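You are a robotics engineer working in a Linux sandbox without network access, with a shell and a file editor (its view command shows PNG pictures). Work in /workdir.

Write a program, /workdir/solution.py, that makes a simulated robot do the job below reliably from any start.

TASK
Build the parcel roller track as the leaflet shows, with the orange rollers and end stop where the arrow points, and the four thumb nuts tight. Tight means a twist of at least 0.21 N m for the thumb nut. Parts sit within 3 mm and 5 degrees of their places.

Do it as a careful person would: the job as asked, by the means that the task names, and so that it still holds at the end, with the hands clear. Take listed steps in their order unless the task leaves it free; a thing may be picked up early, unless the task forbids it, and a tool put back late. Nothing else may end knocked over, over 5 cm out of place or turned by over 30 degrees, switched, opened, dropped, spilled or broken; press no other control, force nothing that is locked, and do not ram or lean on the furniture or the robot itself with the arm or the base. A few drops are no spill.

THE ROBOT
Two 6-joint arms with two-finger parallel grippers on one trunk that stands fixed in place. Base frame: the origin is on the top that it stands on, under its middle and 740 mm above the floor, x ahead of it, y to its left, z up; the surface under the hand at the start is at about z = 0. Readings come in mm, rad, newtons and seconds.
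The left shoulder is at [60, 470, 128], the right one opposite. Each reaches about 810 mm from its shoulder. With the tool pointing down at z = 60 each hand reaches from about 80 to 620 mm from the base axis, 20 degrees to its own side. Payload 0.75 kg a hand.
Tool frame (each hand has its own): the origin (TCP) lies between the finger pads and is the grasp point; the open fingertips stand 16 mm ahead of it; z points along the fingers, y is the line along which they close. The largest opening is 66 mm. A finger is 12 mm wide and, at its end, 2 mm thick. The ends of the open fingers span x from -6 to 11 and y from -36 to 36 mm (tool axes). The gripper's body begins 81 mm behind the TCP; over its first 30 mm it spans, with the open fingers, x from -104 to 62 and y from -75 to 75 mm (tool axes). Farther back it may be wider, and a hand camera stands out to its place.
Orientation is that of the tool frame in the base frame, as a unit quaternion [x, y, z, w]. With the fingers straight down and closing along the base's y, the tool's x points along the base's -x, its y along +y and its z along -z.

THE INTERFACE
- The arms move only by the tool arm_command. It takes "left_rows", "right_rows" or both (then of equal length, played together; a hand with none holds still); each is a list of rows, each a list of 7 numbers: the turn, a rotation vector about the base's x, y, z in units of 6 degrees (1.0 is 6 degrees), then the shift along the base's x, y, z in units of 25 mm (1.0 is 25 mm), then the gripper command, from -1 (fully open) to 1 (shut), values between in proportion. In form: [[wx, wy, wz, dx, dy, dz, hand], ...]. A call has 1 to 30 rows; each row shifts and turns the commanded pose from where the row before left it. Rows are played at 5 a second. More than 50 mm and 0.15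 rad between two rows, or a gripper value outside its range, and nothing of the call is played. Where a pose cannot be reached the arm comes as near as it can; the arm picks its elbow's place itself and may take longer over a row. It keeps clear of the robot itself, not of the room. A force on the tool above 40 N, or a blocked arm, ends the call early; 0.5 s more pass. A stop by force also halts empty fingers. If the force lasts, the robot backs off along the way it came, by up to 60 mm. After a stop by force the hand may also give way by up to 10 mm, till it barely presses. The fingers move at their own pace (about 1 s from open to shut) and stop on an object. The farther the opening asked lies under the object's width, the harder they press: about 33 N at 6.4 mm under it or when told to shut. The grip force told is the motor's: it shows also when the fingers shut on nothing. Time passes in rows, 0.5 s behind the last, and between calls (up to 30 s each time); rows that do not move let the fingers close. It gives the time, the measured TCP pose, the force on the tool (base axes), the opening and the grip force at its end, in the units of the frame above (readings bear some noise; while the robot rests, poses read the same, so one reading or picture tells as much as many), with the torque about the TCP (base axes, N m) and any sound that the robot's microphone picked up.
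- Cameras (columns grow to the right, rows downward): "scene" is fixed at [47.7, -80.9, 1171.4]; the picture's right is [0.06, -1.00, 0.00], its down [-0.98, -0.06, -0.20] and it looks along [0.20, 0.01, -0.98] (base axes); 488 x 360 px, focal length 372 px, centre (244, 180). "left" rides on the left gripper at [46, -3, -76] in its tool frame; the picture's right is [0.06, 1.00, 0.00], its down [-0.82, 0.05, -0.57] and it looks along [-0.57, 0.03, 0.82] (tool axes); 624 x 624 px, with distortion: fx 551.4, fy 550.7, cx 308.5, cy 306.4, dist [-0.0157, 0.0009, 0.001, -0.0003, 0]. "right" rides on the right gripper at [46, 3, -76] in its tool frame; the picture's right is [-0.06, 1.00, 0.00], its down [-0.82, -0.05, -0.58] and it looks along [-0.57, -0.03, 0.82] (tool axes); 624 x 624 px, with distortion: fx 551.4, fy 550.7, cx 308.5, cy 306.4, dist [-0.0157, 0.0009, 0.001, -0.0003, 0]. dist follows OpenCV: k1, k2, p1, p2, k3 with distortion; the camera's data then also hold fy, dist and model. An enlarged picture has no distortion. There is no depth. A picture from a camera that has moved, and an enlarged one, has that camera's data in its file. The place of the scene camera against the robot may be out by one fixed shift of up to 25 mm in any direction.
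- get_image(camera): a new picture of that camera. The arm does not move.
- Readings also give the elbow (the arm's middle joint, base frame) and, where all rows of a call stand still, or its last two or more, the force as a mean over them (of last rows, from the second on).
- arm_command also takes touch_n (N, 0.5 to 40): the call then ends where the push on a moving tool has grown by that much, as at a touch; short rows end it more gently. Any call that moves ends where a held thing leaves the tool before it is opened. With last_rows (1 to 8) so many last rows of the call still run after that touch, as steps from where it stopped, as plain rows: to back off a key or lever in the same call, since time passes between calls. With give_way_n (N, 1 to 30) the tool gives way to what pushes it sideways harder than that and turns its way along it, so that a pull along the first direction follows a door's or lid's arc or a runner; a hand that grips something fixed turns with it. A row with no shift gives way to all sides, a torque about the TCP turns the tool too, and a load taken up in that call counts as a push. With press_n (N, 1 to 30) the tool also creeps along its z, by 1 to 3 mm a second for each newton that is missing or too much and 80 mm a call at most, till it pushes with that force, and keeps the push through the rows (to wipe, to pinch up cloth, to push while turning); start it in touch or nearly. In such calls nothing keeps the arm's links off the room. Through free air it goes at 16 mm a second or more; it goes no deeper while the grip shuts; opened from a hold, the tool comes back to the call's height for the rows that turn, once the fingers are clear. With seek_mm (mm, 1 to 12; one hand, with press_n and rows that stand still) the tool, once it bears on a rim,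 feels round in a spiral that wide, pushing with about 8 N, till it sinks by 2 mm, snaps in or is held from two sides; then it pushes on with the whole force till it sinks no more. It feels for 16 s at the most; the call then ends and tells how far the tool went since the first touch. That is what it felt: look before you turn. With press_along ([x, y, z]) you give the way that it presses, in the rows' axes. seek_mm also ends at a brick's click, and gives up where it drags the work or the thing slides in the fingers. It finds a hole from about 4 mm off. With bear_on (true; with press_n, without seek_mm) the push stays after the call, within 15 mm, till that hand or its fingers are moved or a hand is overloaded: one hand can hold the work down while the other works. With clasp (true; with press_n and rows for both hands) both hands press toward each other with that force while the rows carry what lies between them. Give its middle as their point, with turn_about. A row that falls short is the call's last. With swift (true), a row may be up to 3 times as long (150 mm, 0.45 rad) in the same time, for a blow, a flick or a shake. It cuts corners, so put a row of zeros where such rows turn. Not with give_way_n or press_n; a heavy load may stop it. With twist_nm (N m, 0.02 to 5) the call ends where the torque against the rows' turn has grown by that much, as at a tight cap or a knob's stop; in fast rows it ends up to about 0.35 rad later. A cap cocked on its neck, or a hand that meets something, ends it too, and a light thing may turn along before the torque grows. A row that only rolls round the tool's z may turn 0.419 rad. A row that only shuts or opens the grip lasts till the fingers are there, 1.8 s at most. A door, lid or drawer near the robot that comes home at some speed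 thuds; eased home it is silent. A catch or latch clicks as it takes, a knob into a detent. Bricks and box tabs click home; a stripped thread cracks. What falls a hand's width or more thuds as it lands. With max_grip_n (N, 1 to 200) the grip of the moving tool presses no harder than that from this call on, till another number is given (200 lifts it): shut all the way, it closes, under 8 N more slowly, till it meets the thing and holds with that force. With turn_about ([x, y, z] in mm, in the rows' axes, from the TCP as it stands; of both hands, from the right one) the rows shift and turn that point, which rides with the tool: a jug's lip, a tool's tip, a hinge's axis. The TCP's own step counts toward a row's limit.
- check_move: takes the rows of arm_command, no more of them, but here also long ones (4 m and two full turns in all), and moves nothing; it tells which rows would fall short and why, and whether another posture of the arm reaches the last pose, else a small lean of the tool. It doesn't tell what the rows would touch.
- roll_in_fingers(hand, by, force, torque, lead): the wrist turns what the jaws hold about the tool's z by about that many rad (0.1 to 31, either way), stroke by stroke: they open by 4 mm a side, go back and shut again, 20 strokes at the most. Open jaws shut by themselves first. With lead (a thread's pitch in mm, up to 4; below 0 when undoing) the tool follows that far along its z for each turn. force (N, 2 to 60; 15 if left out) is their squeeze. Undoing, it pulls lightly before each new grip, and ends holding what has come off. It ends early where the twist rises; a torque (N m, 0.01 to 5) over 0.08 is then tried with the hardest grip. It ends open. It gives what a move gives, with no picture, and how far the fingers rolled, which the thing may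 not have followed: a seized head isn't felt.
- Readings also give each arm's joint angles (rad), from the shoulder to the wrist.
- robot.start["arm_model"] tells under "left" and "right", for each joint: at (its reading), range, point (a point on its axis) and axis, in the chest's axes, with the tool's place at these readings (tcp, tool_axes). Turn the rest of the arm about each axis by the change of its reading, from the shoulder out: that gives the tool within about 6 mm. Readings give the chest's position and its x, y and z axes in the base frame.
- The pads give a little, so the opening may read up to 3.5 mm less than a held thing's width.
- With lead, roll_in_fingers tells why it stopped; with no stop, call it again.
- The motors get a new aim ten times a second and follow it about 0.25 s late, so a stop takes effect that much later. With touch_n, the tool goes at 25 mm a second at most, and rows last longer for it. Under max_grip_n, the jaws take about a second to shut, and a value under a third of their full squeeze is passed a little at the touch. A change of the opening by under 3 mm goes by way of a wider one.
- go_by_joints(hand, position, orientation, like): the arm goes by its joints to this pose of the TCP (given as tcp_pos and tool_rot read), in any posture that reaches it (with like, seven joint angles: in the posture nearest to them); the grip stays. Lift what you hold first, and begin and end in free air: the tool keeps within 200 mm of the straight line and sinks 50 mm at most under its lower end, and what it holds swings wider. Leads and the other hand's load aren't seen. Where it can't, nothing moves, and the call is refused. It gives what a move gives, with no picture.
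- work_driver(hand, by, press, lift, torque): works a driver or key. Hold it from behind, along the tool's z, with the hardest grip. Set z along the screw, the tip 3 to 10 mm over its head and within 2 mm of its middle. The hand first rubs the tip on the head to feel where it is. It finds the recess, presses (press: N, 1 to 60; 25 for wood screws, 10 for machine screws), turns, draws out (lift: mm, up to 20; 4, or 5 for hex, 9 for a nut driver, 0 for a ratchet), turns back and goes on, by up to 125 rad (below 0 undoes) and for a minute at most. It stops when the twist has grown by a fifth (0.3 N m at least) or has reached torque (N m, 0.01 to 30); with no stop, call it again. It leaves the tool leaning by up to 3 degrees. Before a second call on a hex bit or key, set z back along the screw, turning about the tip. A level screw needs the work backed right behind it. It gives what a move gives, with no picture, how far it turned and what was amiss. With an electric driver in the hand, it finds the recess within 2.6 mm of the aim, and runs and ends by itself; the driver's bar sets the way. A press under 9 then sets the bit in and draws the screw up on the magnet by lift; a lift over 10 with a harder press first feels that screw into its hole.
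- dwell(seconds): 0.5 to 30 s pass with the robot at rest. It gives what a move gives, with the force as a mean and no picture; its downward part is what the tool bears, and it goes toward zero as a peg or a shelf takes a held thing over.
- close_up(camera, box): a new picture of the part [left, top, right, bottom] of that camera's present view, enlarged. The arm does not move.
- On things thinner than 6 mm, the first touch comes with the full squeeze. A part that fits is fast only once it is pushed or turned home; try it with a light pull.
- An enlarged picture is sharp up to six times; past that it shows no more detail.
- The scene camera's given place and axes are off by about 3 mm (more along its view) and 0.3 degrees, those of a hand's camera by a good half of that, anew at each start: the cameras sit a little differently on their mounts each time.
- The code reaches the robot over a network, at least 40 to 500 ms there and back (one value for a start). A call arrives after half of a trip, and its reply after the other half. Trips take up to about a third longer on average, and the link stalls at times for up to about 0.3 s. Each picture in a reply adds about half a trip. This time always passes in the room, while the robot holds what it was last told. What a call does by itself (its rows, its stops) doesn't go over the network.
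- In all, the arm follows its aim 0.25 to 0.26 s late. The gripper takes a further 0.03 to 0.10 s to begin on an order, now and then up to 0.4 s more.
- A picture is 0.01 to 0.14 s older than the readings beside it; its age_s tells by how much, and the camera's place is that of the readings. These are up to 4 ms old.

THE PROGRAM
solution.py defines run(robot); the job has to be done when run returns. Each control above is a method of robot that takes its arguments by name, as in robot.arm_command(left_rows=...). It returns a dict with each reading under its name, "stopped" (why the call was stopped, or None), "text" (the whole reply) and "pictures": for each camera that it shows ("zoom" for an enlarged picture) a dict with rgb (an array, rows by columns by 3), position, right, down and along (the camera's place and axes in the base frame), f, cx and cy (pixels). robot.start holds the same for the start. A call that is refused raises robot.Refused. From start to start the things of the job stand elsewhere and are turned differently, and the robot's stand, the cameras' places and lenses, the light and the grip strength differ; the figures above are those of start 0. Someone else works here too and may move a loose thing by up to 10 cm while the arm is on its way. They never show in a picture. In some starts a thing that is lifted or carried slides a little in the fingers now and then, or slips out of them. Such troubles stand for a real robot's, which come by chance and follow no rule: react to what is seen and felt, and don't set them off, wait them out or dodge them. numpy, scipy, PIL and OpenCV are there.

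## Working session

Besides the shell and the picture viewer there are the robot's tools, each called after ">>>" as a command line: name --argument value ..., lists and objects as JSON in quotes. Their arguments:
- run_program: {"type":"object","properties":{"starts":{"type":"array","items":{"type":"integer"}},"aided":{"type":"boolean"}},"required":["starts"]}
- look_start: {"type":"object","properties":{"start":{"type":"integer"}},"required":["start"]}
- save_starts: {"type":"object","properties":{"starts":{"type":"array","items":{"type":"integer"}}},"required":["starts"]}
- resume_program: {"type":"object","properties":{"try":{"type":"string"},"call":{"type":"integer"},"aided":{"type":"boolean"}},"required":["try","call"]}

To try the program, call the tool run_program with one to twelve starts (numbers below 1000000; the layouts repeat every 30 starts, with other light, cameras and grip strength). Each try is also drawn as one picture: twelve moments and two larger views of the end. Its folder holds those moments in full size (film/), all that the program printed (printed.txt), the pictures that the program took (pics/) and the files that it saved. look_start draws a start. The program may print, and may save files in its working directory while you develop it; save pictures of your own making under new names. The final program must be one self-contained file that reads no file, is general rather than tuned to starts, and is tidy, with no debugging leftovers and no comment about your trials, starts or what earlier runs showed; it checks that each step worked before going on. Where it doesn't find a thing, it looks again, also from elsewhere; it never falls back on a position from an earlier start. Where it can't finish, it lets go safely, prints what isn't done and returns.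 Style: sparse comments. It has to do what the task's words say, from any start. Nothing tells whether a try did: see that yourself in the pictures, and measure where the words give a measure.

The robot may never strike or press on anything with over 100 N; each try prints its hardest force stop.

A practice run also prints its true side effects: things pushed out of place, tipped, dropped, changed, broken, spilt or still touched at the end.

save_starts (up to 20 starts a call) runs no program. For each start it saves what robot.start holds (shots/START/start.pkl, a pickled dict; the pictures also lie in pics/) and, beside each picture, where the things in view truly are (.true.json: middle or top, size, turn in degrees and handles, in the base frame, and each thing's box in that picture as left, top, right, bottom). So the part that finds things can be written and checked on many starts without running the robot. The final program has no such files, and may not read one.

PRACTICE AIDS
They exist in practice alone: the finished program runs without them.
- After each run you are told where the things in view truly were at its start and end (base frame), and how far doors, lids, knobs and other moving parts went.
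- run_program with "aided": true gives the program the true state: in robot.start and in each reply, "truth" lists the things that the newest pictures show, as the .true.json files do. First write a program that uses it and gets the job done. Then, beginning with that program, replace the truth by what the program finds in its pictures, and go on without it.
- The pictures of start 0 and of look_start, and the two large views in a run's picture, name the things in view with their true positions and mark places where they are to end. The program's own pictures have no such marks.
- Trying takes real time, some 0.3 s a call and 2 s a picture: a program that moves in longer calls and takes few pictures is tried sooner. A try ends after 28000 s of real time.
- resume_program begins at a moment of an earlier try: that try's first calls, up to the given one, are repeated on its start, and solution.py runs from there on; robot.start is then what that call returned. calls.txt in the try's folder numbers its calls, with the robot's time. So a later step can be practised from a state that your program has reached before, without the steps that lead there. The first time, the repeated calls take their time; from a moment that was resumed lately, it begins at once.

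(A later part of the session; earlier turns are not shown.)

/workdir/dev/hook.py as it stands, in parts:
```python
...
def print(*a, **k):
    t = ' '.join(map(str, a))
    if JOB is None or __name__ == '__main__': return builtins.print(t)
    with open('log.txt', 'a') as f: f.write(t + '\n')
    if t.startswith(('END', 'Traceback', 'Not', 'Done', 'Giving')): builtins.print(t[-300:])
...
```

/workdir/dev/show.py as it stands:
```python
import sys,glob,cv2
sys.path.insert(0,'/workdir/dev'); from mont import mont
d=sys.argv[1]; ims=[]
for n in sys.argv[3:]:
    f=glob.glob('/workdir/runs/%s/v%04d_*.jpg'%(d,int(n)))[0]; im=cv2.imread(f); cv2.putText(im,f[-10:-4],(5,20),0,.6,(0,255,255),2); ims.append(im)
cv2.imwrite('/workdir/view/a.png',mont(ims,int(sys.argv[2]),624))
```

View /workdir/view/a.png

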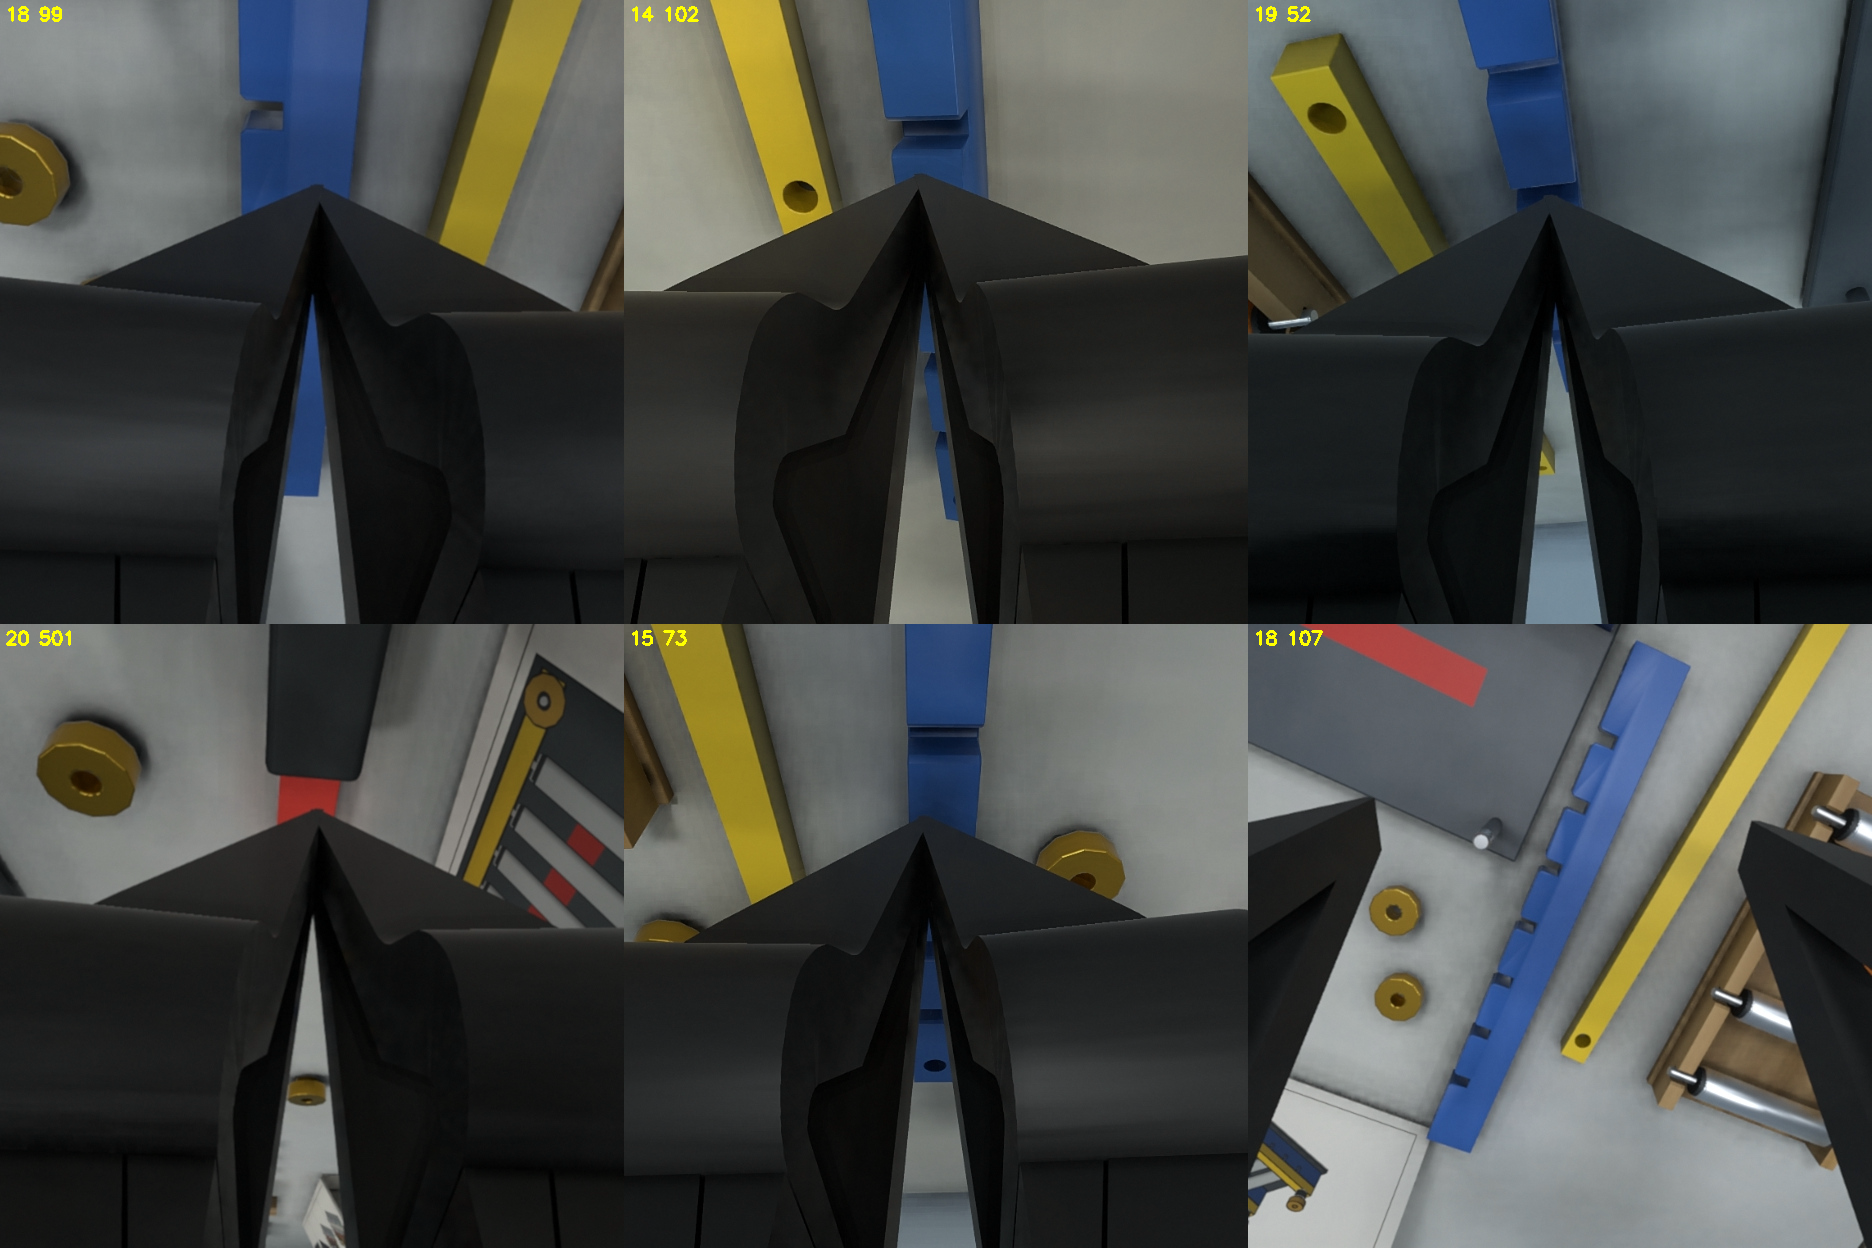

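```bash
cd /workdir && python3 - <<'E'
import cv2,numpy as np,glob
ims=[]
for s in (10,14,16,17,20,9):
    f=sorted(glob.glob('runs/030_start%d/film/*.png'%s))[-1]
    im=cv2.imread(f); print(im.shape); im=cv2.resize(im,None,fx=640/im.shape[1],fy=640/im.shape[1],interpolation=cv2.INTER_CUBIC); cv2.putText(im,'%d'%(s),(5,20),0,.6,(0,255,255),2); ims.append(im)
cv2.imwrite('view/a.png',np.vstack([np.hstack(ims[:3]),np.hstack(ims[3:6])]))
E
sed -n 668,720p runs/030_start17/log.txt | cut -c1-220
```

```text
(400, 640, 3)
(400, 640, 3)
(400, 640, 3)
(400, 640, 3)
(400, 640, 3)
(400, 640, 3)
      g888 z85.4 e[ 0.93 -0.34 -0.38] r[-0.18 -0.29  0.14] f[ 2.  1. -3.]
   v889 r sh0.63 bed(203.0 2.4 -76.56) nut 86:0.84 slid[ 0.01 -0.4  -1.09  0.2   0.43 12.38] sd[0.93 0.57 0.77 0.35 0.43 3.08] low:
      g891 z114.3 e[-0.07  0.21 -0.6 ] r[ 0.38 -0.19  0.29] f[0. 0. 0.]
      g893 z107.3 e[-0.12  0.48 -0.5 ] r[-0.05  0.11  0.08] f[-0.  1.  1.]
   v894 l sh0.63 bed(203.5 2.4 -76.49) nut 30:0.26 slid[-0.31 -0.42 -0.55  0.23  0.38 21.62] sd[0.32 0.27 0.36 0.36 0.49 3.39] low:nut0.26
   v895 r sh0.69 bed(203.5 2.4 -76.49) nut 87:0.45 slid[-0.31 -0.42 -0.55  0.23  0.38 21.62] sd[0.32 0.27 0.36 0.36 0.49 3.39] low:nut0.45
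      g896 z103.2 e[-0.53  0.6   0.42] r[-0.03  0.14  0.47] f[ 0. -0.  1.]
      g897 z100.2 e[ 0.75 -0.01  0.49] r[0.13 0.01 0.08] f[0. 1. 1.]
      g898 z100.2 e[ 0.66 -0.09  0.31] r[ 0.1   0.03 -0.15] f[0. 0. 0.]
   thread False z 83.4 [ 0.  -0.3 -1.6]
      g901 z109.5 e[1.22 0.89 4.27] r[ 0.31 -0.35 -0.08] f[ 1.  1. -2.]
      g902 z106.7 e[ 0.01 -0.88 -2.13] r[-0.21  0.51 -0.18] f[-1.  1. -0.]
   v903 l sh0.67 bed(203.5 2.2 -76.50) nut 42:0.56 slid[-0.48 -0.4  -0.32  0.2   0.39 11.89] sd[0.36 0.32 0.37 0.38 0.54 5.01] low:
   v904 r sh0.64 bed(203.5 2.2 -76.50) nut 79:0.21 slid[-0.48 -0.4  -0.32  0.2   0.39 11.89] sd[0.36 0.32 0.37 0.38 0.54 5.01] low:bar0.40 nut0.21
      g905 z105.5 e[0.28 0.37 2.35] r[ 0.25 -0.15 -0.07] f[ 3.  3. -1.]
   v906 l sh0.72 bed(203.5 2.5 -76.50) nut 31:0.97 slid[  2.    -0.07  -0.39   0.06 -13.06   3.11] sd[0.62 0.53 0.58 1.28 1.62 4.27] low:
   v907 r sh0.71 bed(203.5 2.5 -76.50) nut 78:0.36 slid[  2.    -0.07  -0.39   0.06 -13.06   3.11] sd[0.62 0.53 0.58 1.28 1.62 4.27] low:nut0.36
      g908 z105.5 e[-0.58  0.18  0.3 ] r[0.11 0.3  0.25] f[ 2.  4. -1.]
   v909 l sh0.67 bed(203.5 2.5 -76.51) nut 13:0.52 slid[  2.64  -0.25   0.72   0.35 -12.77   3.65] sd[0.54 0.39 0.48 1.2  1.93 4.28] low:
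   v910 r sh0.69 bed(203.5 2.5 -76.51) nut 80:0.48 slid[  2.64  -0.25   0.72   0.35 -12.77   3.65] sd[0.54 0.39 0.48 1.2  1.93 4.28] low:rai0.41 nut0.48
      g911 z102.1 e[-0.91  0.41  1.33] r[ 0.08 -0.42  0.07] f[-0.  0.  0.]
      g912 z99.1 e[-1.67 -0.44 -0.99] r[-0.2  -0.06  0.02] f[-1. -0.  1.]
      g913 z99.1 e[-0.04 -0.14  0.08] r[-0.14  0.02  0.05] f[-1. -2. -0.]
   thread False z 86.1 [-0.7 -1.8 -1.6]
      g916 z108.4 e[0.53 0.86 0.78] r[ 0.04 -0.01 -0.05] f[ 1.  1. -3.]
      g917 z105.6 e[0.23 0.51 1.29] r[-0.21  0.17 -0.17] f[ 2.  5. -1.]
   v918 l sh0.69 bed(203.6 2.4 -76.56) nut 14:0.50 slid[  2.58  -0.27   0.86  -0.68 -12.67  12.92] sd[0.52 0.4  0.42 1.17 1.86 5.15] low:
   v919 r sh0.61 bed(203.6 2.4 -76.56) nut 83:0.44 slid[  2.58  -0.27   0.86  -0.68 -12.67  12.92] sd[0.52 0.4  0.42 1.17 1.86 5.15] low:bed0.44 rai0.42 nut0.44
      g920 z102.0 e[ 0.31 -0.32 -0.34] r[ 0.06 -0.12  0.09] f[-1. -3. -1.]
      g921 z99.0 e[-0.59 -0.42 -0.07] r[ 0.12 -0.08 -0.33] f[1. 0. 1.]
      g922 z99.0 e[-0.36 -0.32 -0.25] r[-0.1   0.22 -0.04] f[-2. -4. -1.]
   thread False z 87.3 [-1.6 -1.2 -1.3]
      g925 z108.2 e[-0.11  1.53  2.18] r[ 0.14  0.23 -0.01] f[-0.  1. -3.]
      g926 z105.5 e[-1.11 -0.43 -2.6 ] r[-0.45 -0.38 -0.06] f[ 1.  4. -1.]
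   v927 l sh0.68 bed(203.7 2.5 -76.55) nut 33:0.47 slid[  6.44  -0.55  -2.2    0.17 -20.33   3.8 ] sd[0.78 0.5  1.57 1.64 2.66 4.9 ] low:nut0.47
   v928 r sh0.68 bed(203.7 2.5 -76.55) nut 76:0.65 slid[  6.44  -0.55  -2.2    0.17 -20.33   3.8 ] sd[0.78 0.5  1.57 1.64 2.66 4.9 ] low:rai0.34 rai0.37
      g929 z108.3 e[-0.42  0.57 -0.2 ] r[-0.07  0.16 -0.11] f[ 3.  4. -1.]
   v930 l sh0.74 bed(203.6 2.4 -76.54) nut 7:0.70 slid[  4.93  -0.6    1.32   0.22 -21.04   0.61] sd[0.54 0.45 0.49 1.58 2.02 4.1 ] low:
   v931 r sh0.66 bed(203.6 2.4 -76.54) nut 86:0.54 slid[  4.93  -0.6    1.32   0.22 -21.04   0.61] sd[0.54 0.45 0.49 1.58 2.02 4.1 ] low:
      g932 z102.0 e[0.66 0.57 1.37] r[ 0.44 -0.11 -0.13] f[1. 2. 0.]
      g933 z99.0 e[ 0.38 -0.91 -0.61] r[-0.14 -0.17 -0.19] f[0. 0. 2.]
      g934 z99.0 e[-0.7   0.92  0.29] r[-0.03  0.09  0.41] f[-1. -1. -2.]
      g935 z99.0 e[ 0.07 -0.02 -0.27] r[-0.09 -0.1   0.14] f[ 1.  2. -2.]
   thread False z 88.2 [-1.  -2.6 -0.9]
      g938 z108.3 e[ 0.6  -0.08  0.81] r[ 0.06  0.28 -0.04] f[-0.  0. -2.]
      g939 z105.5 e[ 1.31  0.98 -1.11] r[-0.25 -0.31 -0.4 ] f[ 2.  3. -0.]
      g940 z105.5 e[-0.01 -0.31 -0.88] r[ 0.17 -0.28  0.02] f[ 2.  4. -2.]
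   v941 l sh0.69 bed(203.4 2.5 -76.53)  low:
   v942 r sh0.59 bed(203.4 2.5 -76.53) nut 81:0.61 slid[  5.08  -0.62   1.29  -1.59 -21.12   9.33] sd[0.57 0.45 0.54 1.53 1.85 4.19] low:sto0.45
      g943 z102.0 e[ 0.17 -0.27  0.29] r[-0.11  0.18  0.28] f[-2. -4. -1.]
      g944 z99.0 e[ 0.47 -0.14  0.53] r[0.29 0.04 0.05] f[0. 0. 1.]
   thread False z 87.1 [-1.3 -2.6 -1.3]
      g947 z108.3 e[0.52 0.02 1.26] r[-0.2  -0.07 -0.21] f[ 0.  0. -2.]
```

View /workdir/view/a.png

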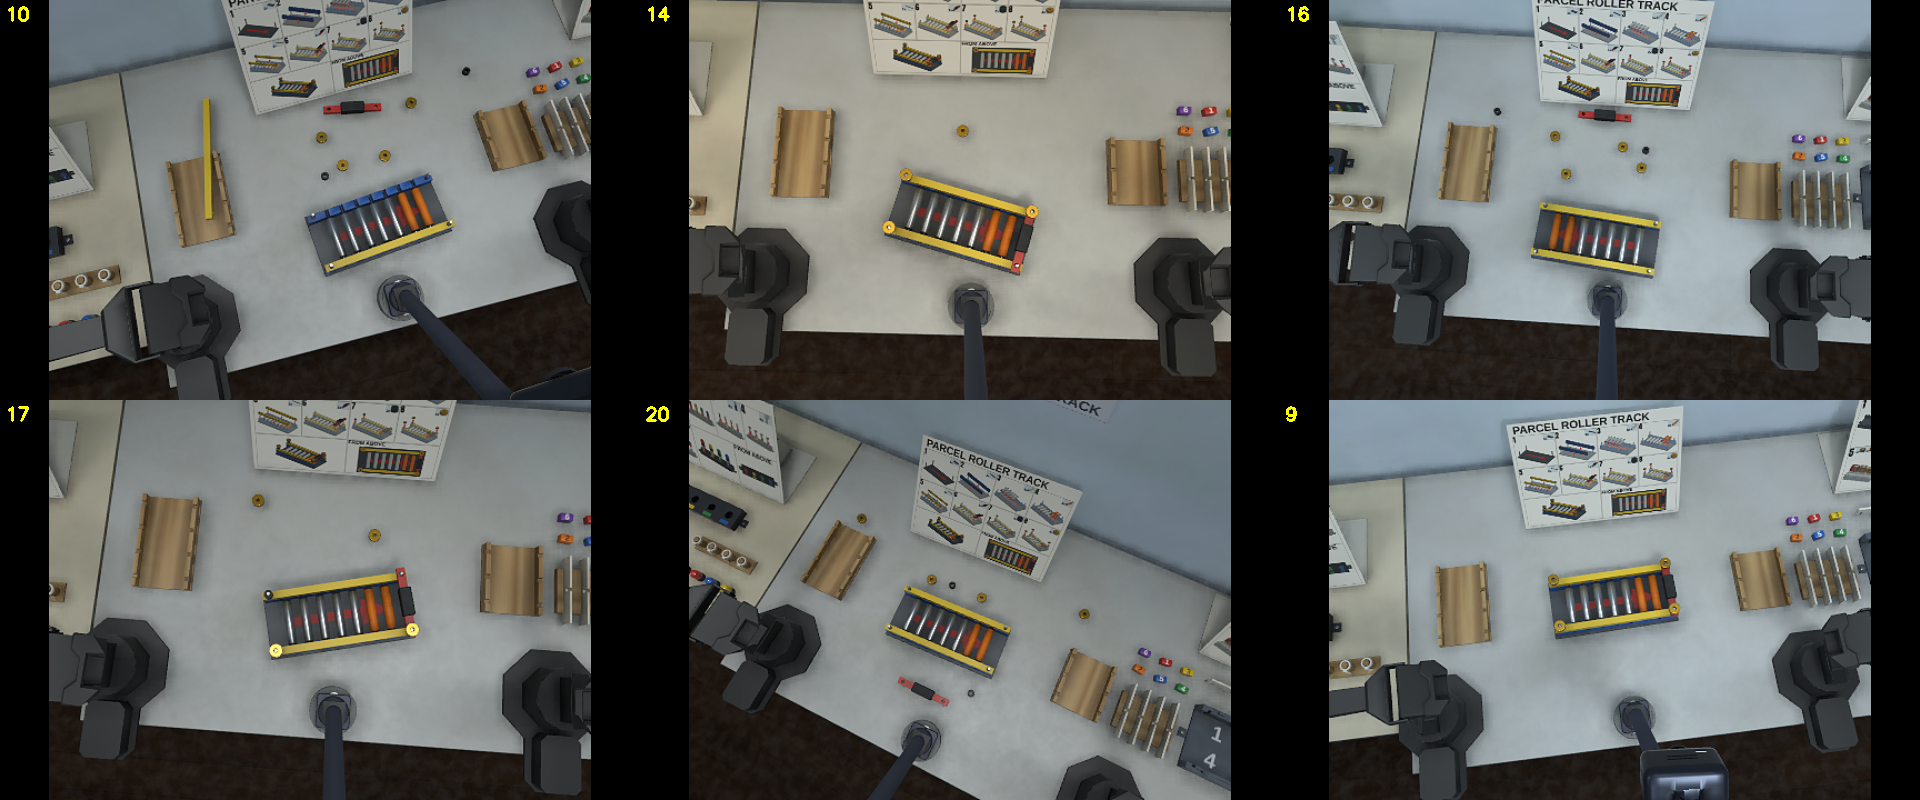

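```bash
cd /workdir && python3 dev/show.py 030_start17 3 889 894 895 904 906 907 && cat src/c_view.py src/b_shapes.py src/a_base.py
```

```text
# ---------------------------------------------------------------- pictures

# For each material, the ranges of log(red/green), log(blue/green) and brightness, with the table as white.
LOOK = np.float32([
    [-.12, .16, -.22, .12, .40, 1.5],
    [-.20, .08, -.08, .20, .12, .72],
    [.60, 1.5, -.30, .20, .15, 1.1],
    [-.95, -.25, .35, 1.0, .08, .95],
    [.03, .36, -1.5, -.55, .20, 1.3],
    [-.20, .20, -.20, .20, .00, .36],
    [-.25, .30, -.45, .25, .22, 2.2],
    [.50, 1.1, -1.3, -.45, .20, 1.2],
    [.12, .42, -.58, -.22, .18, 1.1],
    [.15, .55, -1.5, -.55, .18, 1.3],
    [-.20, .20, -.20, .20, .00, .45],
    [-2., 2.0, -2.0, 2.0, .00, 2.0]])


def traits(colour):
    q = np.log(np.maximum(colour, 0) + np.float32(.04))
    return q[..., 0] - q[..., 1], q[..., 2] - q[..., 1], (colour[..., 0] + colour[..., 1] + colour[..., 2]) / 3


def likeness(seen, material, give=(.12, .12, .1)):
    B = LOOK[material]
    return np.exp(-.5 * sum((np.maximum(np.maximum(B[..., 2 * i] - t, t - B[..., 2 * i + 1]), 0) / give[i]) ** 2
                            for i, t in enumerate(seen)))


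def cast(eye, rays, bodies):
    """Depth, material and body that each ray meets first."""
    depth = eye[2] / np.maximum(-rays[:, 2], 1e-6)
    material, who = np.zeros(len(rays), int), np.full(len(rays), -1)
    ahead = unit(rays)
    for i, (shape, T) in enumerate(bodies):
        c = apply(T, shape.middle) - eye
        k = np.flatnonzero(ahead @ c >= np.sqrt(c @ c - shape.size ** 2)) if norm(c) > shape.size else np.arange(len(rays))
        o, d = (eye - T[:3, 3]) @ T[:3, :3], rays[k] @ T[:3, :3] + 1e-9
        t0, t1 = (shape.lo - o) / d, (shape.hi - o) / d
        inside = np.maximum(np.minimum(t0, t1).max(1), 0) < np.maximum(t0, t1).min(1)
        k, d = k[inside], d[inside]
        for normals, offsets, m in shape.solids if len(k) else ():
            slope = normals @ d.T + 1e-12
            t = (offsets - normals @ o)[:, None] / slope
            near, far = np.where(slope < 0, t, 0).max(0), np.where(slope > 0, t, 1e9).min(0)
            hit = (near > 0) & (near < far) & (near < depth[k])
            depth[k[hit]], material[k[hit]], who[k[hit]] = near[hit], m, i
    return depth, material, who


class View:
    def __init__(self, camera, picture):
        self.camera, self.rgb = camera, np.asarray(picture['rgb'], np.uint8)
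        self.size = np.array(self.rgb.shape[1::-1])
        self.f = np.array([picture['f'], picture.get('fy') or picture['f']], float)
        self.c = np.array([picture['cx'], picture['cy']]) - .5
        self.k = np.zeros(5) if picture.get('dist') is None else np.array(picture['dist'], float)
        U, _, V = np.linalg.svd(np.c_[picture['right'], picture['down'], picture['along']])
        self.given = pose(picture['position'], U @ V)

    def pixels(self, Xc):
        x = Xc[..., :2] / np.maximum(Xc[..., 2:], 1e-3)
        r2, p = np.minimum((x * x).sum(-1, keepdims=True), 4), self.k[[3, 2]]
        return (x * (1 + r2 * (self.k[0] + r2 * self.k[1]) + 2 * (x @ p)[..., None]) + r2 * p) * self.f + self.c

    def rays(self, u):
        x = np.c_[(u - self.c) / self.f, np.ones(len(u))]
        for _ in range(2):
            x[:, :2] += (u - self.pixels(x)) / self.f
        return x

    def within(self, u, margin=4):
        return ((u >= margin) & (u <= self.size - 1 - margin)).all(-1)

    def balance(self, Tc, bodies, white):
        """Scales the colours so that the table is white; gives the table's colour."""
        u = np.stack(np.meshgrid(*[np.linspace(3, n - 4, 36).astype(int) for n in self.size]), -1).reshape(-1, 2)
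        rays = self.rays(u) @ Tc[:3, :3].T
        depth, _, who = cast(Tc[:3, 3], rays, bodies)
        X = Tc[:3, 3] + rays * depth[:, None]
        colour = self.rgb[u[:, 1], u[:, 0]] + 1.
        tinted = colour / (white if white is not None else colour.mean())
        plain = (who < 0) & (abs(X[:, 0] - 280) < 280) & (abs(X[:, 1]) < 560) & (colour.min(1) > 12)
        plain &= np.ptp(tinted, axis=1) < (.35 if white is None else .18) * tinted.mean(1)
        if white is not None:
            plain &= tinted.mean(1) > .68
        if plain.sum() > 60 or white is None:
            colour = colour[plain if plain.any() else ...]
            level = colour.sum(1)
            white = np.median(colour[(level >= np.percentile(level, 55)) & (level <= np.percentile(level, 92))], 0)
        self.image = (self.rgb / white).astype(np.float32)
        return white

    def samples(self, Tc, bodies, wanted, gap=7):
        """Points on those edges of the wanted bodies that this picture should show."""
        found = [np.zeros((0, 12))]
        for i in wanted:
            shape, T = bodies[i]
            M = inv(Tc) @ T
            centre = apply(M, shape.middle)
            reach = shape.size * self.f[0] / max(centre[2] - shape.size, 1)
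            if centre[2] < -shape.size or centre[2] > shape.size and not self.within(self.pixels(centre), -1.5 * reach):
                continue
            spacing = np.clip(shape.size * self.f[0] / max(centre[2], 20) / 8, 2, gap)
            k = np.flatnonzero(shape.rank < self.f[0] / np.maximum(apply(M, shape.X)[:, 2], 20) * shape.step / spacing)
            X, out, shown, crease = shape.contour(k, inv(M)[:3, 3])
            Xc = apply(M, X)
            u = self.pixels(Xc)
            along = 10 * (self.pixels(apply(M, X + .1 * shape.tangent[k])) - u)
            n = unit(along[:, ::-1] * [1, -1])
            n *= np.sign(((self.pixels(apply(M, X + .1 * out)) - u) * n).sum(1, keepdims=True))
            keep = shown & (Xc[:, 2] > 20) & self.within(u) & (shape.rank[k] < norm(along) * shape.step[k] / spacing)
            found.append(np.c_[np.full(len(k), i), X, u, n, Xc[:, 2], crease, shape.E[k, 12:14]][keep])
        A = np.vstack(found)
        body, u, n, z, material, kind = A[:, 0], A[:, 4:6], A[:, 6:8], A[:, 8], A[:, 10], A[:, 11]
        off = n * np.maximum(2.5, .6 * self.f[0] / z)[:, None]
        depth, met, who = (a.reshape(3, -1) for a in
                           cast(Tc[:3, 3], self.rays(np.vstack([u - off, u + off, u])) @ Tc[:3, :3].T, bodies))
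        keep = (who[0] == body) & ((met[0] == material) | (kind == DECAL)) & ((met[1] == material) == (A[:, 9] > 0))
        keep &= (depth[2] > z - np.where(kind == ROD, 12, 4)) & ((depth[1] > z - 3) | (who[1] == body))
        S = dict(body=body.astype(int), X=A[:, 1:4], u=u, n=n, z=z, inner=material.astype(int), outer=met[1])
        return {name: a[keep] for name, a in S.items()}

    def match(self, S, u, reach):
        """Looks across each sample for its edge, up to reach pixels from u; gives the offsets and how well they fit."""
        R = int(np.ceil(reach.max()))
        k = np.arange(-R - 3, R + 4, dtype=np.float32)
        u, n = np.float32(u), np.float32(S['n'])
        P = sum(cv2.remap(self.image, u[:, :1] + n[:, :1] * k + a * n[:, 1:], u[:, 1:] + n[:, 1:] * k - a * n[:, :1],
                          cv2.INTER_LINEAR, borderMode=cv2.BORDER_REPLICATE) for a in (-1.2, 0, 1.2)) / 3
        slope = np.sqrt(((P[:, 2:] - P[:, :-2]) ** 2).sum(2)) / 2
        before, g, after = slope[:, 1:-3], slope[:, 2:-2], slope[:, 3:-1]
        i, j = np.nonzero((g >= before) & (g > after) & (g > .012) & (abs(k[3:-3]) <= reach[:, None] + .5))
        inner, outer, beyond = S['inner'][i], S['outer'][i], traits(P[i, j + 6])
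        fits = likeness(beyond, outer)
        distinct = (inner != outer) & (inner != STEEL) & (inner != HOLE) & (outer != STEEL)
        fits = np.where(distinct, np.maximum(fits, .3) * (1.05 - likeness(beyond, inner) * (1 - fits)),
                        np.maximum(fits, .3 * (inner == STEEL)))
        fits *= likeness(traits(P[i, j]), inner) * g[i, j] / (g[i, j] + .04)
        score = np.zeros(g.shape)
        score[i, j] = fits * np.exp(-.6 * (k[3:-3][j] / reach[i]) ** 2)
        i, j = np.arange(len(g)), score.argmax(1)
        a, b, c = before[i, j], g[i, j], after[i, j]
        return j - R + np.clip(.5 * (a - c) / np.minimum(a - 2 * b + c, -1e-6), -.5, .5), score[i, j] * (score[i, j] > .08)

    def best_shift(self, sets, reach):
        """Of several sets of samples, the one that a shift of up to reach pixels lays best on the picture."""
        step = int(np.clip(reach // 16, 2, 6))
        R = int(reach // step) + 1
        small = traits(cv2.resize(self.image, None, fx=1 / step, fy=1 / step, interpolation=cv2.INTER_AREA))
        maps = [np.pad(likeness(small, m), R + 4, constant_values=.3) for m in range(HOLE)]
        best = (-1, 0, np.zeros(2))
        for index, S in enumerate(sets):
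            k = np.flatnonzero((S['inner'] != S['outer']) & (S['inner'] != HOLE))
            k = k[::len(k) // 300 + 1]
            a, b = ((S['u'][k] + s * (step + 1) * S['n'][k] + .5) // step + 4 for s in (-1, 1))
            total = np.zeros((2 * R + 1,) * 2)
            for (x, y), (p, q), m in zip(a.astype(int), b.astype(int), S['inner'][k]):
                total += maps[m][y:y + 2 * R + 1, x:x + 2 * R + 1] * (1 - maps[m][q:q + 2 * R + 1, p:p + 2 * R + 1])
            total /= len(k) + 10
            if total.max() > best[0]:
                best = (total.max(), index, (np.array(np.unravel_index(total.argmax(), total.shape))[::-1] - R) * step)
        return best

    def from_above(self, Tc, xs, ys, z):
        """The picture laid on the level plane at height z, and where it covers that plane."""
        M = inv(Tc).astype(np.float32)
        Xc = np.float32(xs)[:, None, None] * M[:3, 0] + np.float32(ys)[None, :, None] * M[:3, 1] + (z * M[:3, 2] + M[:3, 3])
        u = self.pixels(Xc).astype(np.float32)
        return cv2.remap(self.image, u, None, cv2.INTER_LINEAR), self.within(u, 1) & (Xc[..., 2] > 30)


def stitch(whole, tiles):
    """One large picture from enlarged parts of a fixed camera's view."""
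    views = [View('scene', t) for t in tiles]
    f = views[0].f[0]
    corners = np.array([[(-v.c * f / v.f), ((v.size - v.c) * f / v.f)] for v in views])
    centre, size = -corners[:, 0].min(0), np.ptp(corners.reshape(-1, 2), axis=0).astype(int)
    rgb = np.zeros((size[1], size[0], 3), np.uint8)
    for v in [View('scene', whole)] + views:
        s = f / v.f[0]
        M = np.c_[s * np.eye(2), centre - s * v.c]
        cover = cv2.warpAffine(np.full(v.rgb.shape[:2], 255, np.uint8), M, tuple(size)) == 255
        rgb[cover] = cv2.warpAffine(v.rgb, M, tuple(size), flags=cv2.INTER_CUBIC, borderMode=cv2.BORDER_REPLICATE)[cover]
    return View('scene', dict(whole, rgb=rgb, f=f, fy=f, dist=None, cx=centre[0] + .5, cy=centre[1] + .5))


# ---------------------------------------------------------------- the kit

TABLE, GREY, RED, BLUE, YELLOW, BLACK, STEEL, ORANGE, WOOD, BRASS, ROBOT, HOLE = range(12)
CORNER, ROD, DECAL = range(3)
# Under its thread, a stud widens in a step.
STUD_X, STUD_Y, STUD_TOP, STUD_STEP = 142., 60., 78., 62.7
PITCH, TIGHT, FIRM = 1.25, .21, .36
NOTCHES = 36. * np.arange(-3, 4)
RACK_HEIGHT = 23.6
AXES = {'x': np.eye(3)[[1, 2, 0]], 'y': np.array([[1., 0, 0], [0, 0, 1], [0, -1, 0]]), 'z': np.eye(3)}


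def circle(r, centre=(0, 0), n=32):
    a = np.arange(n) * 2 * PI / n
    return r * np.c_[np.cos(a), np.sin(a)] + centre


def rect(x0, x1, y0, y1):
    return np.array([[x0, y0], [x1, y0], [x1, y1], [x0, y1]], float)


def prism(poly, lo, hi, axis='z'):
    return np.array([[*p, z] for p in poly for z in (lo, hi)]) @ AXES[axis]


class Shape:
    """Convex solids, which hide and block, and the edges that a camera sees."""

    def __init__(self, rough=.17):
        self.solids, self.edges, self.boxes, self.rounding = [], [], [], []
        self.rough = rough

    def solid(self, points, material, axis='z', radius=0.):
        planes = np.unique(ConvexHull(points).equations.round(5), axis=0)
        self.solids.append((planes[:, :3], -planes[:, 3], material))
        self.boxes.append([np.min(points, 0), np.max(points, 0)])
        self.rounding.append((AXES[axis], radius))
        return self

    def edge(self, a, b, n1, n2, material, kind, radius=0.):
        self.edges.append(np.r_[a, b, n1, n2, material, kind, radius])

    def outline(self, poly, lo, hi, material, radius, axis='z', sides=True, bottom=True):
        M = AXES[axis]
        d = unit(np.roll(poly, -1, 0) - poly)
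        n = np.c_[d[:, 1], -d[:, 0], 0 * d[:, 0]] @ M
        for i, (a, b) in enumerate(zip(poly, np.roll(poly, -1, 0))):
            for z, face in [(hi, M[2])] + [(lo, -M[2])] * bottom:
                self.edge(np.r_[a, z] @ M, np.r_[b, z] @ M, n[i], face, material, CORNER, radius)
            if sides and d[i - 1, 0] * d[i, 1] > d[i - 1, 1] * d[i, 0]:
                self.edge(np.r_[a, lo] @ M, np.r_[a, hi] @ M, n[i - 1], n[i], material, CORNER, radius)
        return self

    def box(self, x, y, height, material, radius, bottom=True):
        poly = rect(-x, x, -y, y)
        return self.solid(prism(poly, 0, height), material).outline(poly, 0, height, material, radius, bottom=bottom)

    def rod(self, r, lo, hi, material, radius, centre=(0, 0), axis='z'):
        M = AXES[axis]
        self.solid(prism(circle(1.02 * r, centre, 12), lo, hi, axis), material, axis, r)
        for a, b in (lo, hi), (hi, lo):
            self.edge(np.r_[centre, a] @ M, np.r_[centre, b] @ M, M[0], M[1], material, ROD, r)
        return self if radius is None else self.outline(circle(r, centre), lo, hi, material, radius, axis, sides=False)

    def stud(self, centre):
        rim = np.c_[circle(3, centre, 24), np.full(24, STUD_TOP)]
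        for a, b in zip(rim, np.roll(rim, -1, 0)):
            self.edge(a, b, unit(np.cross(unit(b - a), [0, 0, 1]) + [0, 0, 1]), [0, 0, 1], STEEL, CORNER)
        return self.rod(3.9, 10, STUD_TOP - 2, STEEL, None, centre).solid(prism(circle(3.1, centre, 8), 70, STUD_TOP), STEEL)

    def decal(self, poly, z, material, up=1):
        for a, b in zip(poly, np.roll(poly, -1, 0)):
            d = unit(b - a)
            self.edge(np.r_[a, z], np.r_[b, z], [0, 0, up], [d[1], -d[0], 0], material, DECAL)
        return self

    def holes(self, r, xs, top):
        for x in xs:
            self.decal(circle(r, (x, 0)), top, HOLE).decal(circle(r, (x, 0)), 0, HOLE, -1)
        return self

    def done(self):
        self.boxes = np.array(self.boxes)
        self.lo, self.hi = self.boxes[:, 0].min(0), self.boxes[:, 1].max(0)
        self.middle, self.size = (self.lo + self.hi) / 2, norm(self.hi - self.lo) / 2
        if self.edges:
            E = np.array(self.edges)
            length = norm(E[:, 3:6] - E[:, :3])
            n = np.maximum(1, length.round()).astype(int)
            t = np.concatenate([(np.arange(k) + .5) / k for k in n])[:, None]
            self.E, self.step = np.repeat(E, n, 0), np.repeat(length / n, n)
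            self.X = self.E[:, :3] * (1 - t) + self.E[:, 3:6] * t
            self.tangent = unit(self.E[:, 3:6] - self.E[:, :3])
            self.rank = np.arange(len(t)) * 0.6180339887 % 1
            self.skin = self.X[self.rank < self.step / 12]
        return self

    def contour(self, k, eye):
        """The edge points k seen from eye: place, outward direction, whether shown, whether an inner crease."""
        E, X = self.E[k], self.X[k]
        n1, n2, kind, r = E[:, 6:9], E[:, 9:12], E[:, 13:14], E[:, 14:]
        v = unit(eye - X)
        f1, f2 = (n1 * v).sum(1, keepdims=True), (n2 * v).sum(1, keepdims=True)
        crease = (kind == CORNER) & (f1 > 0) & (f2 > 0)
        out = unit(np.cross(self.tangent[k], v))
        side = (out * np.where(crease, n1 - n2, np.where(kind == DECAL, n2, n1 + n2))).sum(1, keepdims=True)
        out = np.where((side < 0) & (kind != ROD), -out, out)
        shown = (kind == ROD) | (f1 > .15 * (kind == DECAL)) | (kind == CORNER) & (f2 > 0)
        X = X - (kind == CORNER) * r * (n1 + n2) / (1 + (n1 * n2).sum(1, keepdims=True))
        shown &= ~crease | ~np.isin(E[:, 12:13], (BLACK, BRASS))
        return X + r * np.where(crease, unit(n1 + n2), out), out, shown[:, 0], crease[:, 0]


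def bed_shape():
    arrow = np.array([[-108.3, -10], [52.7, -10], [52.7, -29.7], [113.1, 0], [52.7, 29.7], [52.7, 10], [-108.3, 10]])
    s = Shape().box(160, 75, 10, GREY, .9, bottom=False).decal(arrow, 10.35, RED)
    s.solid(prism(arrow[[0, 1, 5, 6]], 1, 10.35), RED).solid(prism(arrow[2:5], 1, 10.35), RED)
    for centre in rect(-STUD_X, STUD_X, -STUD_Y, STUD_Y):
        s.stud(centre)
    return s.done()


def rail_shape():
    w, c, floor = 3.5, 1.5, 19.7
    poly = [(-156, 0), (156, 0), (156, 30)]
    for x in NOTCHES[::-1]:
        poly += [(x + w + c, 30), (x + w, 30 - c), (x + w, floor), (x - w, floor), (x - w, 30 - c), (x - w - c, 30)]
    s = Shape().outline(np.array(poly + [(-156, 30)], float), -9, 9, BLUE, .55, 'y')
    s.solid(prism(rect(-156, 156, -9, 9), 0, floor), BLUE)
    for a, b in zip(np.r_[-156, NOTCHES + w], np.r_[NOTCHES - w, 156]):
        tooth = [(a, floor), (b, floor), (b, 30 - c), (b - c * (b < 156), 30), (a + c * (a > -156), 30), (a, 30 - c)]
        s.solid(prism(tooth, -9, 9, 'y'), BLUE)
    return s.holes(4.75, (-STUD_X, STUD_X), 30).done()


def roller_shape(material):
    s = Shape(.25).rod(10, -46.1, 46.1, material, .6, axis='x').rod(9, -49.1, 49.1, BLACK, .4, axis='x')
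    return s.rod(3, -66, 66, STEEL, .4, axis='x').done()


def nut_shape():
    head = circle(14, n=12) @ turn('z', 15 * DEG)[:2, :2]
    s = Shape(.3).solid(prism(head, 5, 15), BRASS, radius=14).outline(head, 5, 15, BRASS, .3)
    return s.rod(7.7, 0, 5, BRASS, .1).decal(circle(4.3), 15, HOLE).done()


def block(x0, x1, y0, y1, z0, z1, material=ROBOT, shape=None):
    return (shape or Shape()).solid(prism(rect(x0, x1, y0, y1), z0, z1), material)


SHAPES = {
    'bed': bed_shape(),
    'rail': rail_shape(),
    'steel': roller_shape(STEEL),
    'orange': roller_shape(ORANGE),
    'bar': Shape().box(156, 8, 16, YELLOW, .5).holes(4.75, (-STUD_X, STUD_X), 16).done(),
    'stop': Shape().box(74, 9, 12, RED, .5).box(30, 13, 24, BLACK, 3, bottom=False).holes(4.75, (-STUD_Y, STUD_Y), 12).done(),
    'spacer': Shape().rod(9.5, 0, 12, BLACK, .4).holes(4.65, [0], 12).done(),
    'nut': nut_shape(),
}
COUNT = {'bed': 1, 'rail': 2, 'bar': 2, 'stop': 1, 'orange': 2, 'steel': 5, 'nut': 4, 'spacer': 2}
NAMES = {'rail': 'notched rail', 'steel': 'steel roller', 'orange': 'brake roller', 'bar': 'guide bar', 'stop': 'end stop',
         'spacer': 'spacer', 'nut': 'thumb nut'}
GOALS = {
    'rail': [shift(0, y, 10.6) for y in (-STUD_Y, STUD_Y)],
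    'steel': [flat(x, 0, 33.3, PI / 2) for x in NOTCHES[:5]],
    'orange': [flat(x, 0, 33.3, PI / 2) for x in NOTCHES[5:]],
    'bar': [shift(0, y, 40.6) for y in (-STUD_Y, STUD_Y)],
    'stop': [flat(STUD_X, 0, 56.6, PI / 2)],
    'spacer': [shift(-STUD_X, y, 56.6) for y in (-STUD_Y, STUD_Y)],
    'nut': [shift(x, y, 68.6) for x, y in rect(-STUD_X, STUD_X, -STUD_Y, STUD_Y)],
}
ROLLERS, ROUND = ('steel', 'orange'), ('spacer', 'nut')
RACK = block(-66, 66, -29, 29, 0, 6, WOOD)
RACK = block(52, 62, -29, 29, 0, 27, WOOD, block(-62, -52, -29, 29, 0, 27, WOOD, RACK)).done()
MAST = block(-33, 33, -33, 33, 0, 700, shape=block(-48, 48, -48, 48, 0, 50)).done()
FOOT = Shape().rod(112, 0, 40, ROBOT, None).rod(62, 0, 175, ROBOT, None).done()
LEAFLET = block(0, 150, -216, 216, 0, 320).done()

# A finger's cross-sections in the tool frame: z, x from, x to, inner y, outer y.
FINGER = np.array([[16, -3, 8, 0, 2], [-36, -22, 24, 3.8, 23.5], [-54, -29, 29, 5.3, 26.5], [-81, -21, 21, 7, 26.5]])
PALM = block(-30, 30, -77, 77, -125, -81, shape=block(-40, 40, -40, 40, -245, -125))
PALM = block(-128, -30, -26, 26, -142, -84, shape=block(30, 62, -12, 12, -92, -66, shape=PALM)).done()
LINK = block(-36, 36, -36, 36, 0, 300, shape=block(-60, 60, -50, 50, -55, 55)).done()


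def finger_shape(side, grow=1.2):
    points = [[x, side * y, z + grow] for z, x0, x1, y0, y1 in FINGER
              for x in (x0 - grow, x1 + grow) for y in (y0 - grow / 2, y1 + grow)]
    return Shape().solid(np.array(points), ROBOT).done()


FINGERS = {side: finger_shape(side) for side in (-1, 1)}
"""Builds the parcel roller track. Lengths are in mm, angles in rad."""
import os

os.environ.setdefault('OPENBLAS_NUM_THREADS', '1')

import cv2
import numpy as np
from scipy.linalg import block_diag
from scipy.optimize import linear_sum_assignment
from scipy.spatial import ConvexHull
from scipy.spatial.transform import Rotation

cv2.setNumThreads(1)
PI = np.pi
DEG = PI / 180


# ---------------------------------------------------------------- poses

def pose(p=(0, 0, 0), R=None):
    T = np.eye(4)
    T[:3, 3] = p
    if R is not None:
        T[:3, :3] = R
    return T


def turn(axis, angle):
    """Rotation about x, y or z, or a stack of them."""
    i, j = {'x': (1, 2), 'y': (2, 0), 'z': (0, 1)}[axis]
    T = np.tile(np.eye(4), np.shape(angle) + (1, 1))
    T[..., i, i] = T[..., j, j] = np.cos(angle)
    T[..., j, i] = np.sin(angle)
    T[..., i, j] = -np.sin(angle)
    return T


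def shift(x=0., y=0., z=0.):
    return pose((x, y, z))


def flat(x, y, z, yaw):
    return shift(x, y, z) @ turn('z', yaw)


def inv(T):
    return np.linalg.inv(T)


def exp6(x):
    return pose(x[:3], cv2.Rodrigues(np.array(x[3:], float))[0])


def log6(T):
    return np.r_[T[:3, 3], Rotation.from_matrix(T[:3, :3]).as_rotvec()]


def apply(T, X):
    return np.asarray(X, float) @ np.swapaxes(T[..., :3, :3], -1, -2) + (T[:3, 3] if T.ndim == 2 else T[..., None, :3, 3])


def adjoint(T):
    """Maps a small motion in the frame T to the same motion about the base's origin."""
    R, A = T[:3, :3], np.zeros((6, 6))
    A[:3, :3] = A[3:, 3:] = R
    A[:3, 3:] = np.cross(T[:3, 3], R.T).T
    return A


def norm(v):
    return np.linalg.norm(v, axis=-1)


def unit(v):
    return v / np.maximum(norm(v), 1e-12)[..., None]


def wrap(a):
    return (a + PI) % (2 * PI) - PI


def yaw_of(T):
    return np.arctan2(T[1, 0], T[0, 0])


def between(A, B, t):
    """Poses on the straight way from A to B."""
    d = log6(inv(A) @ B)
    return np.array([A @ exp6(d * k) for k in t])


DOWN = turn('y', PI)
```

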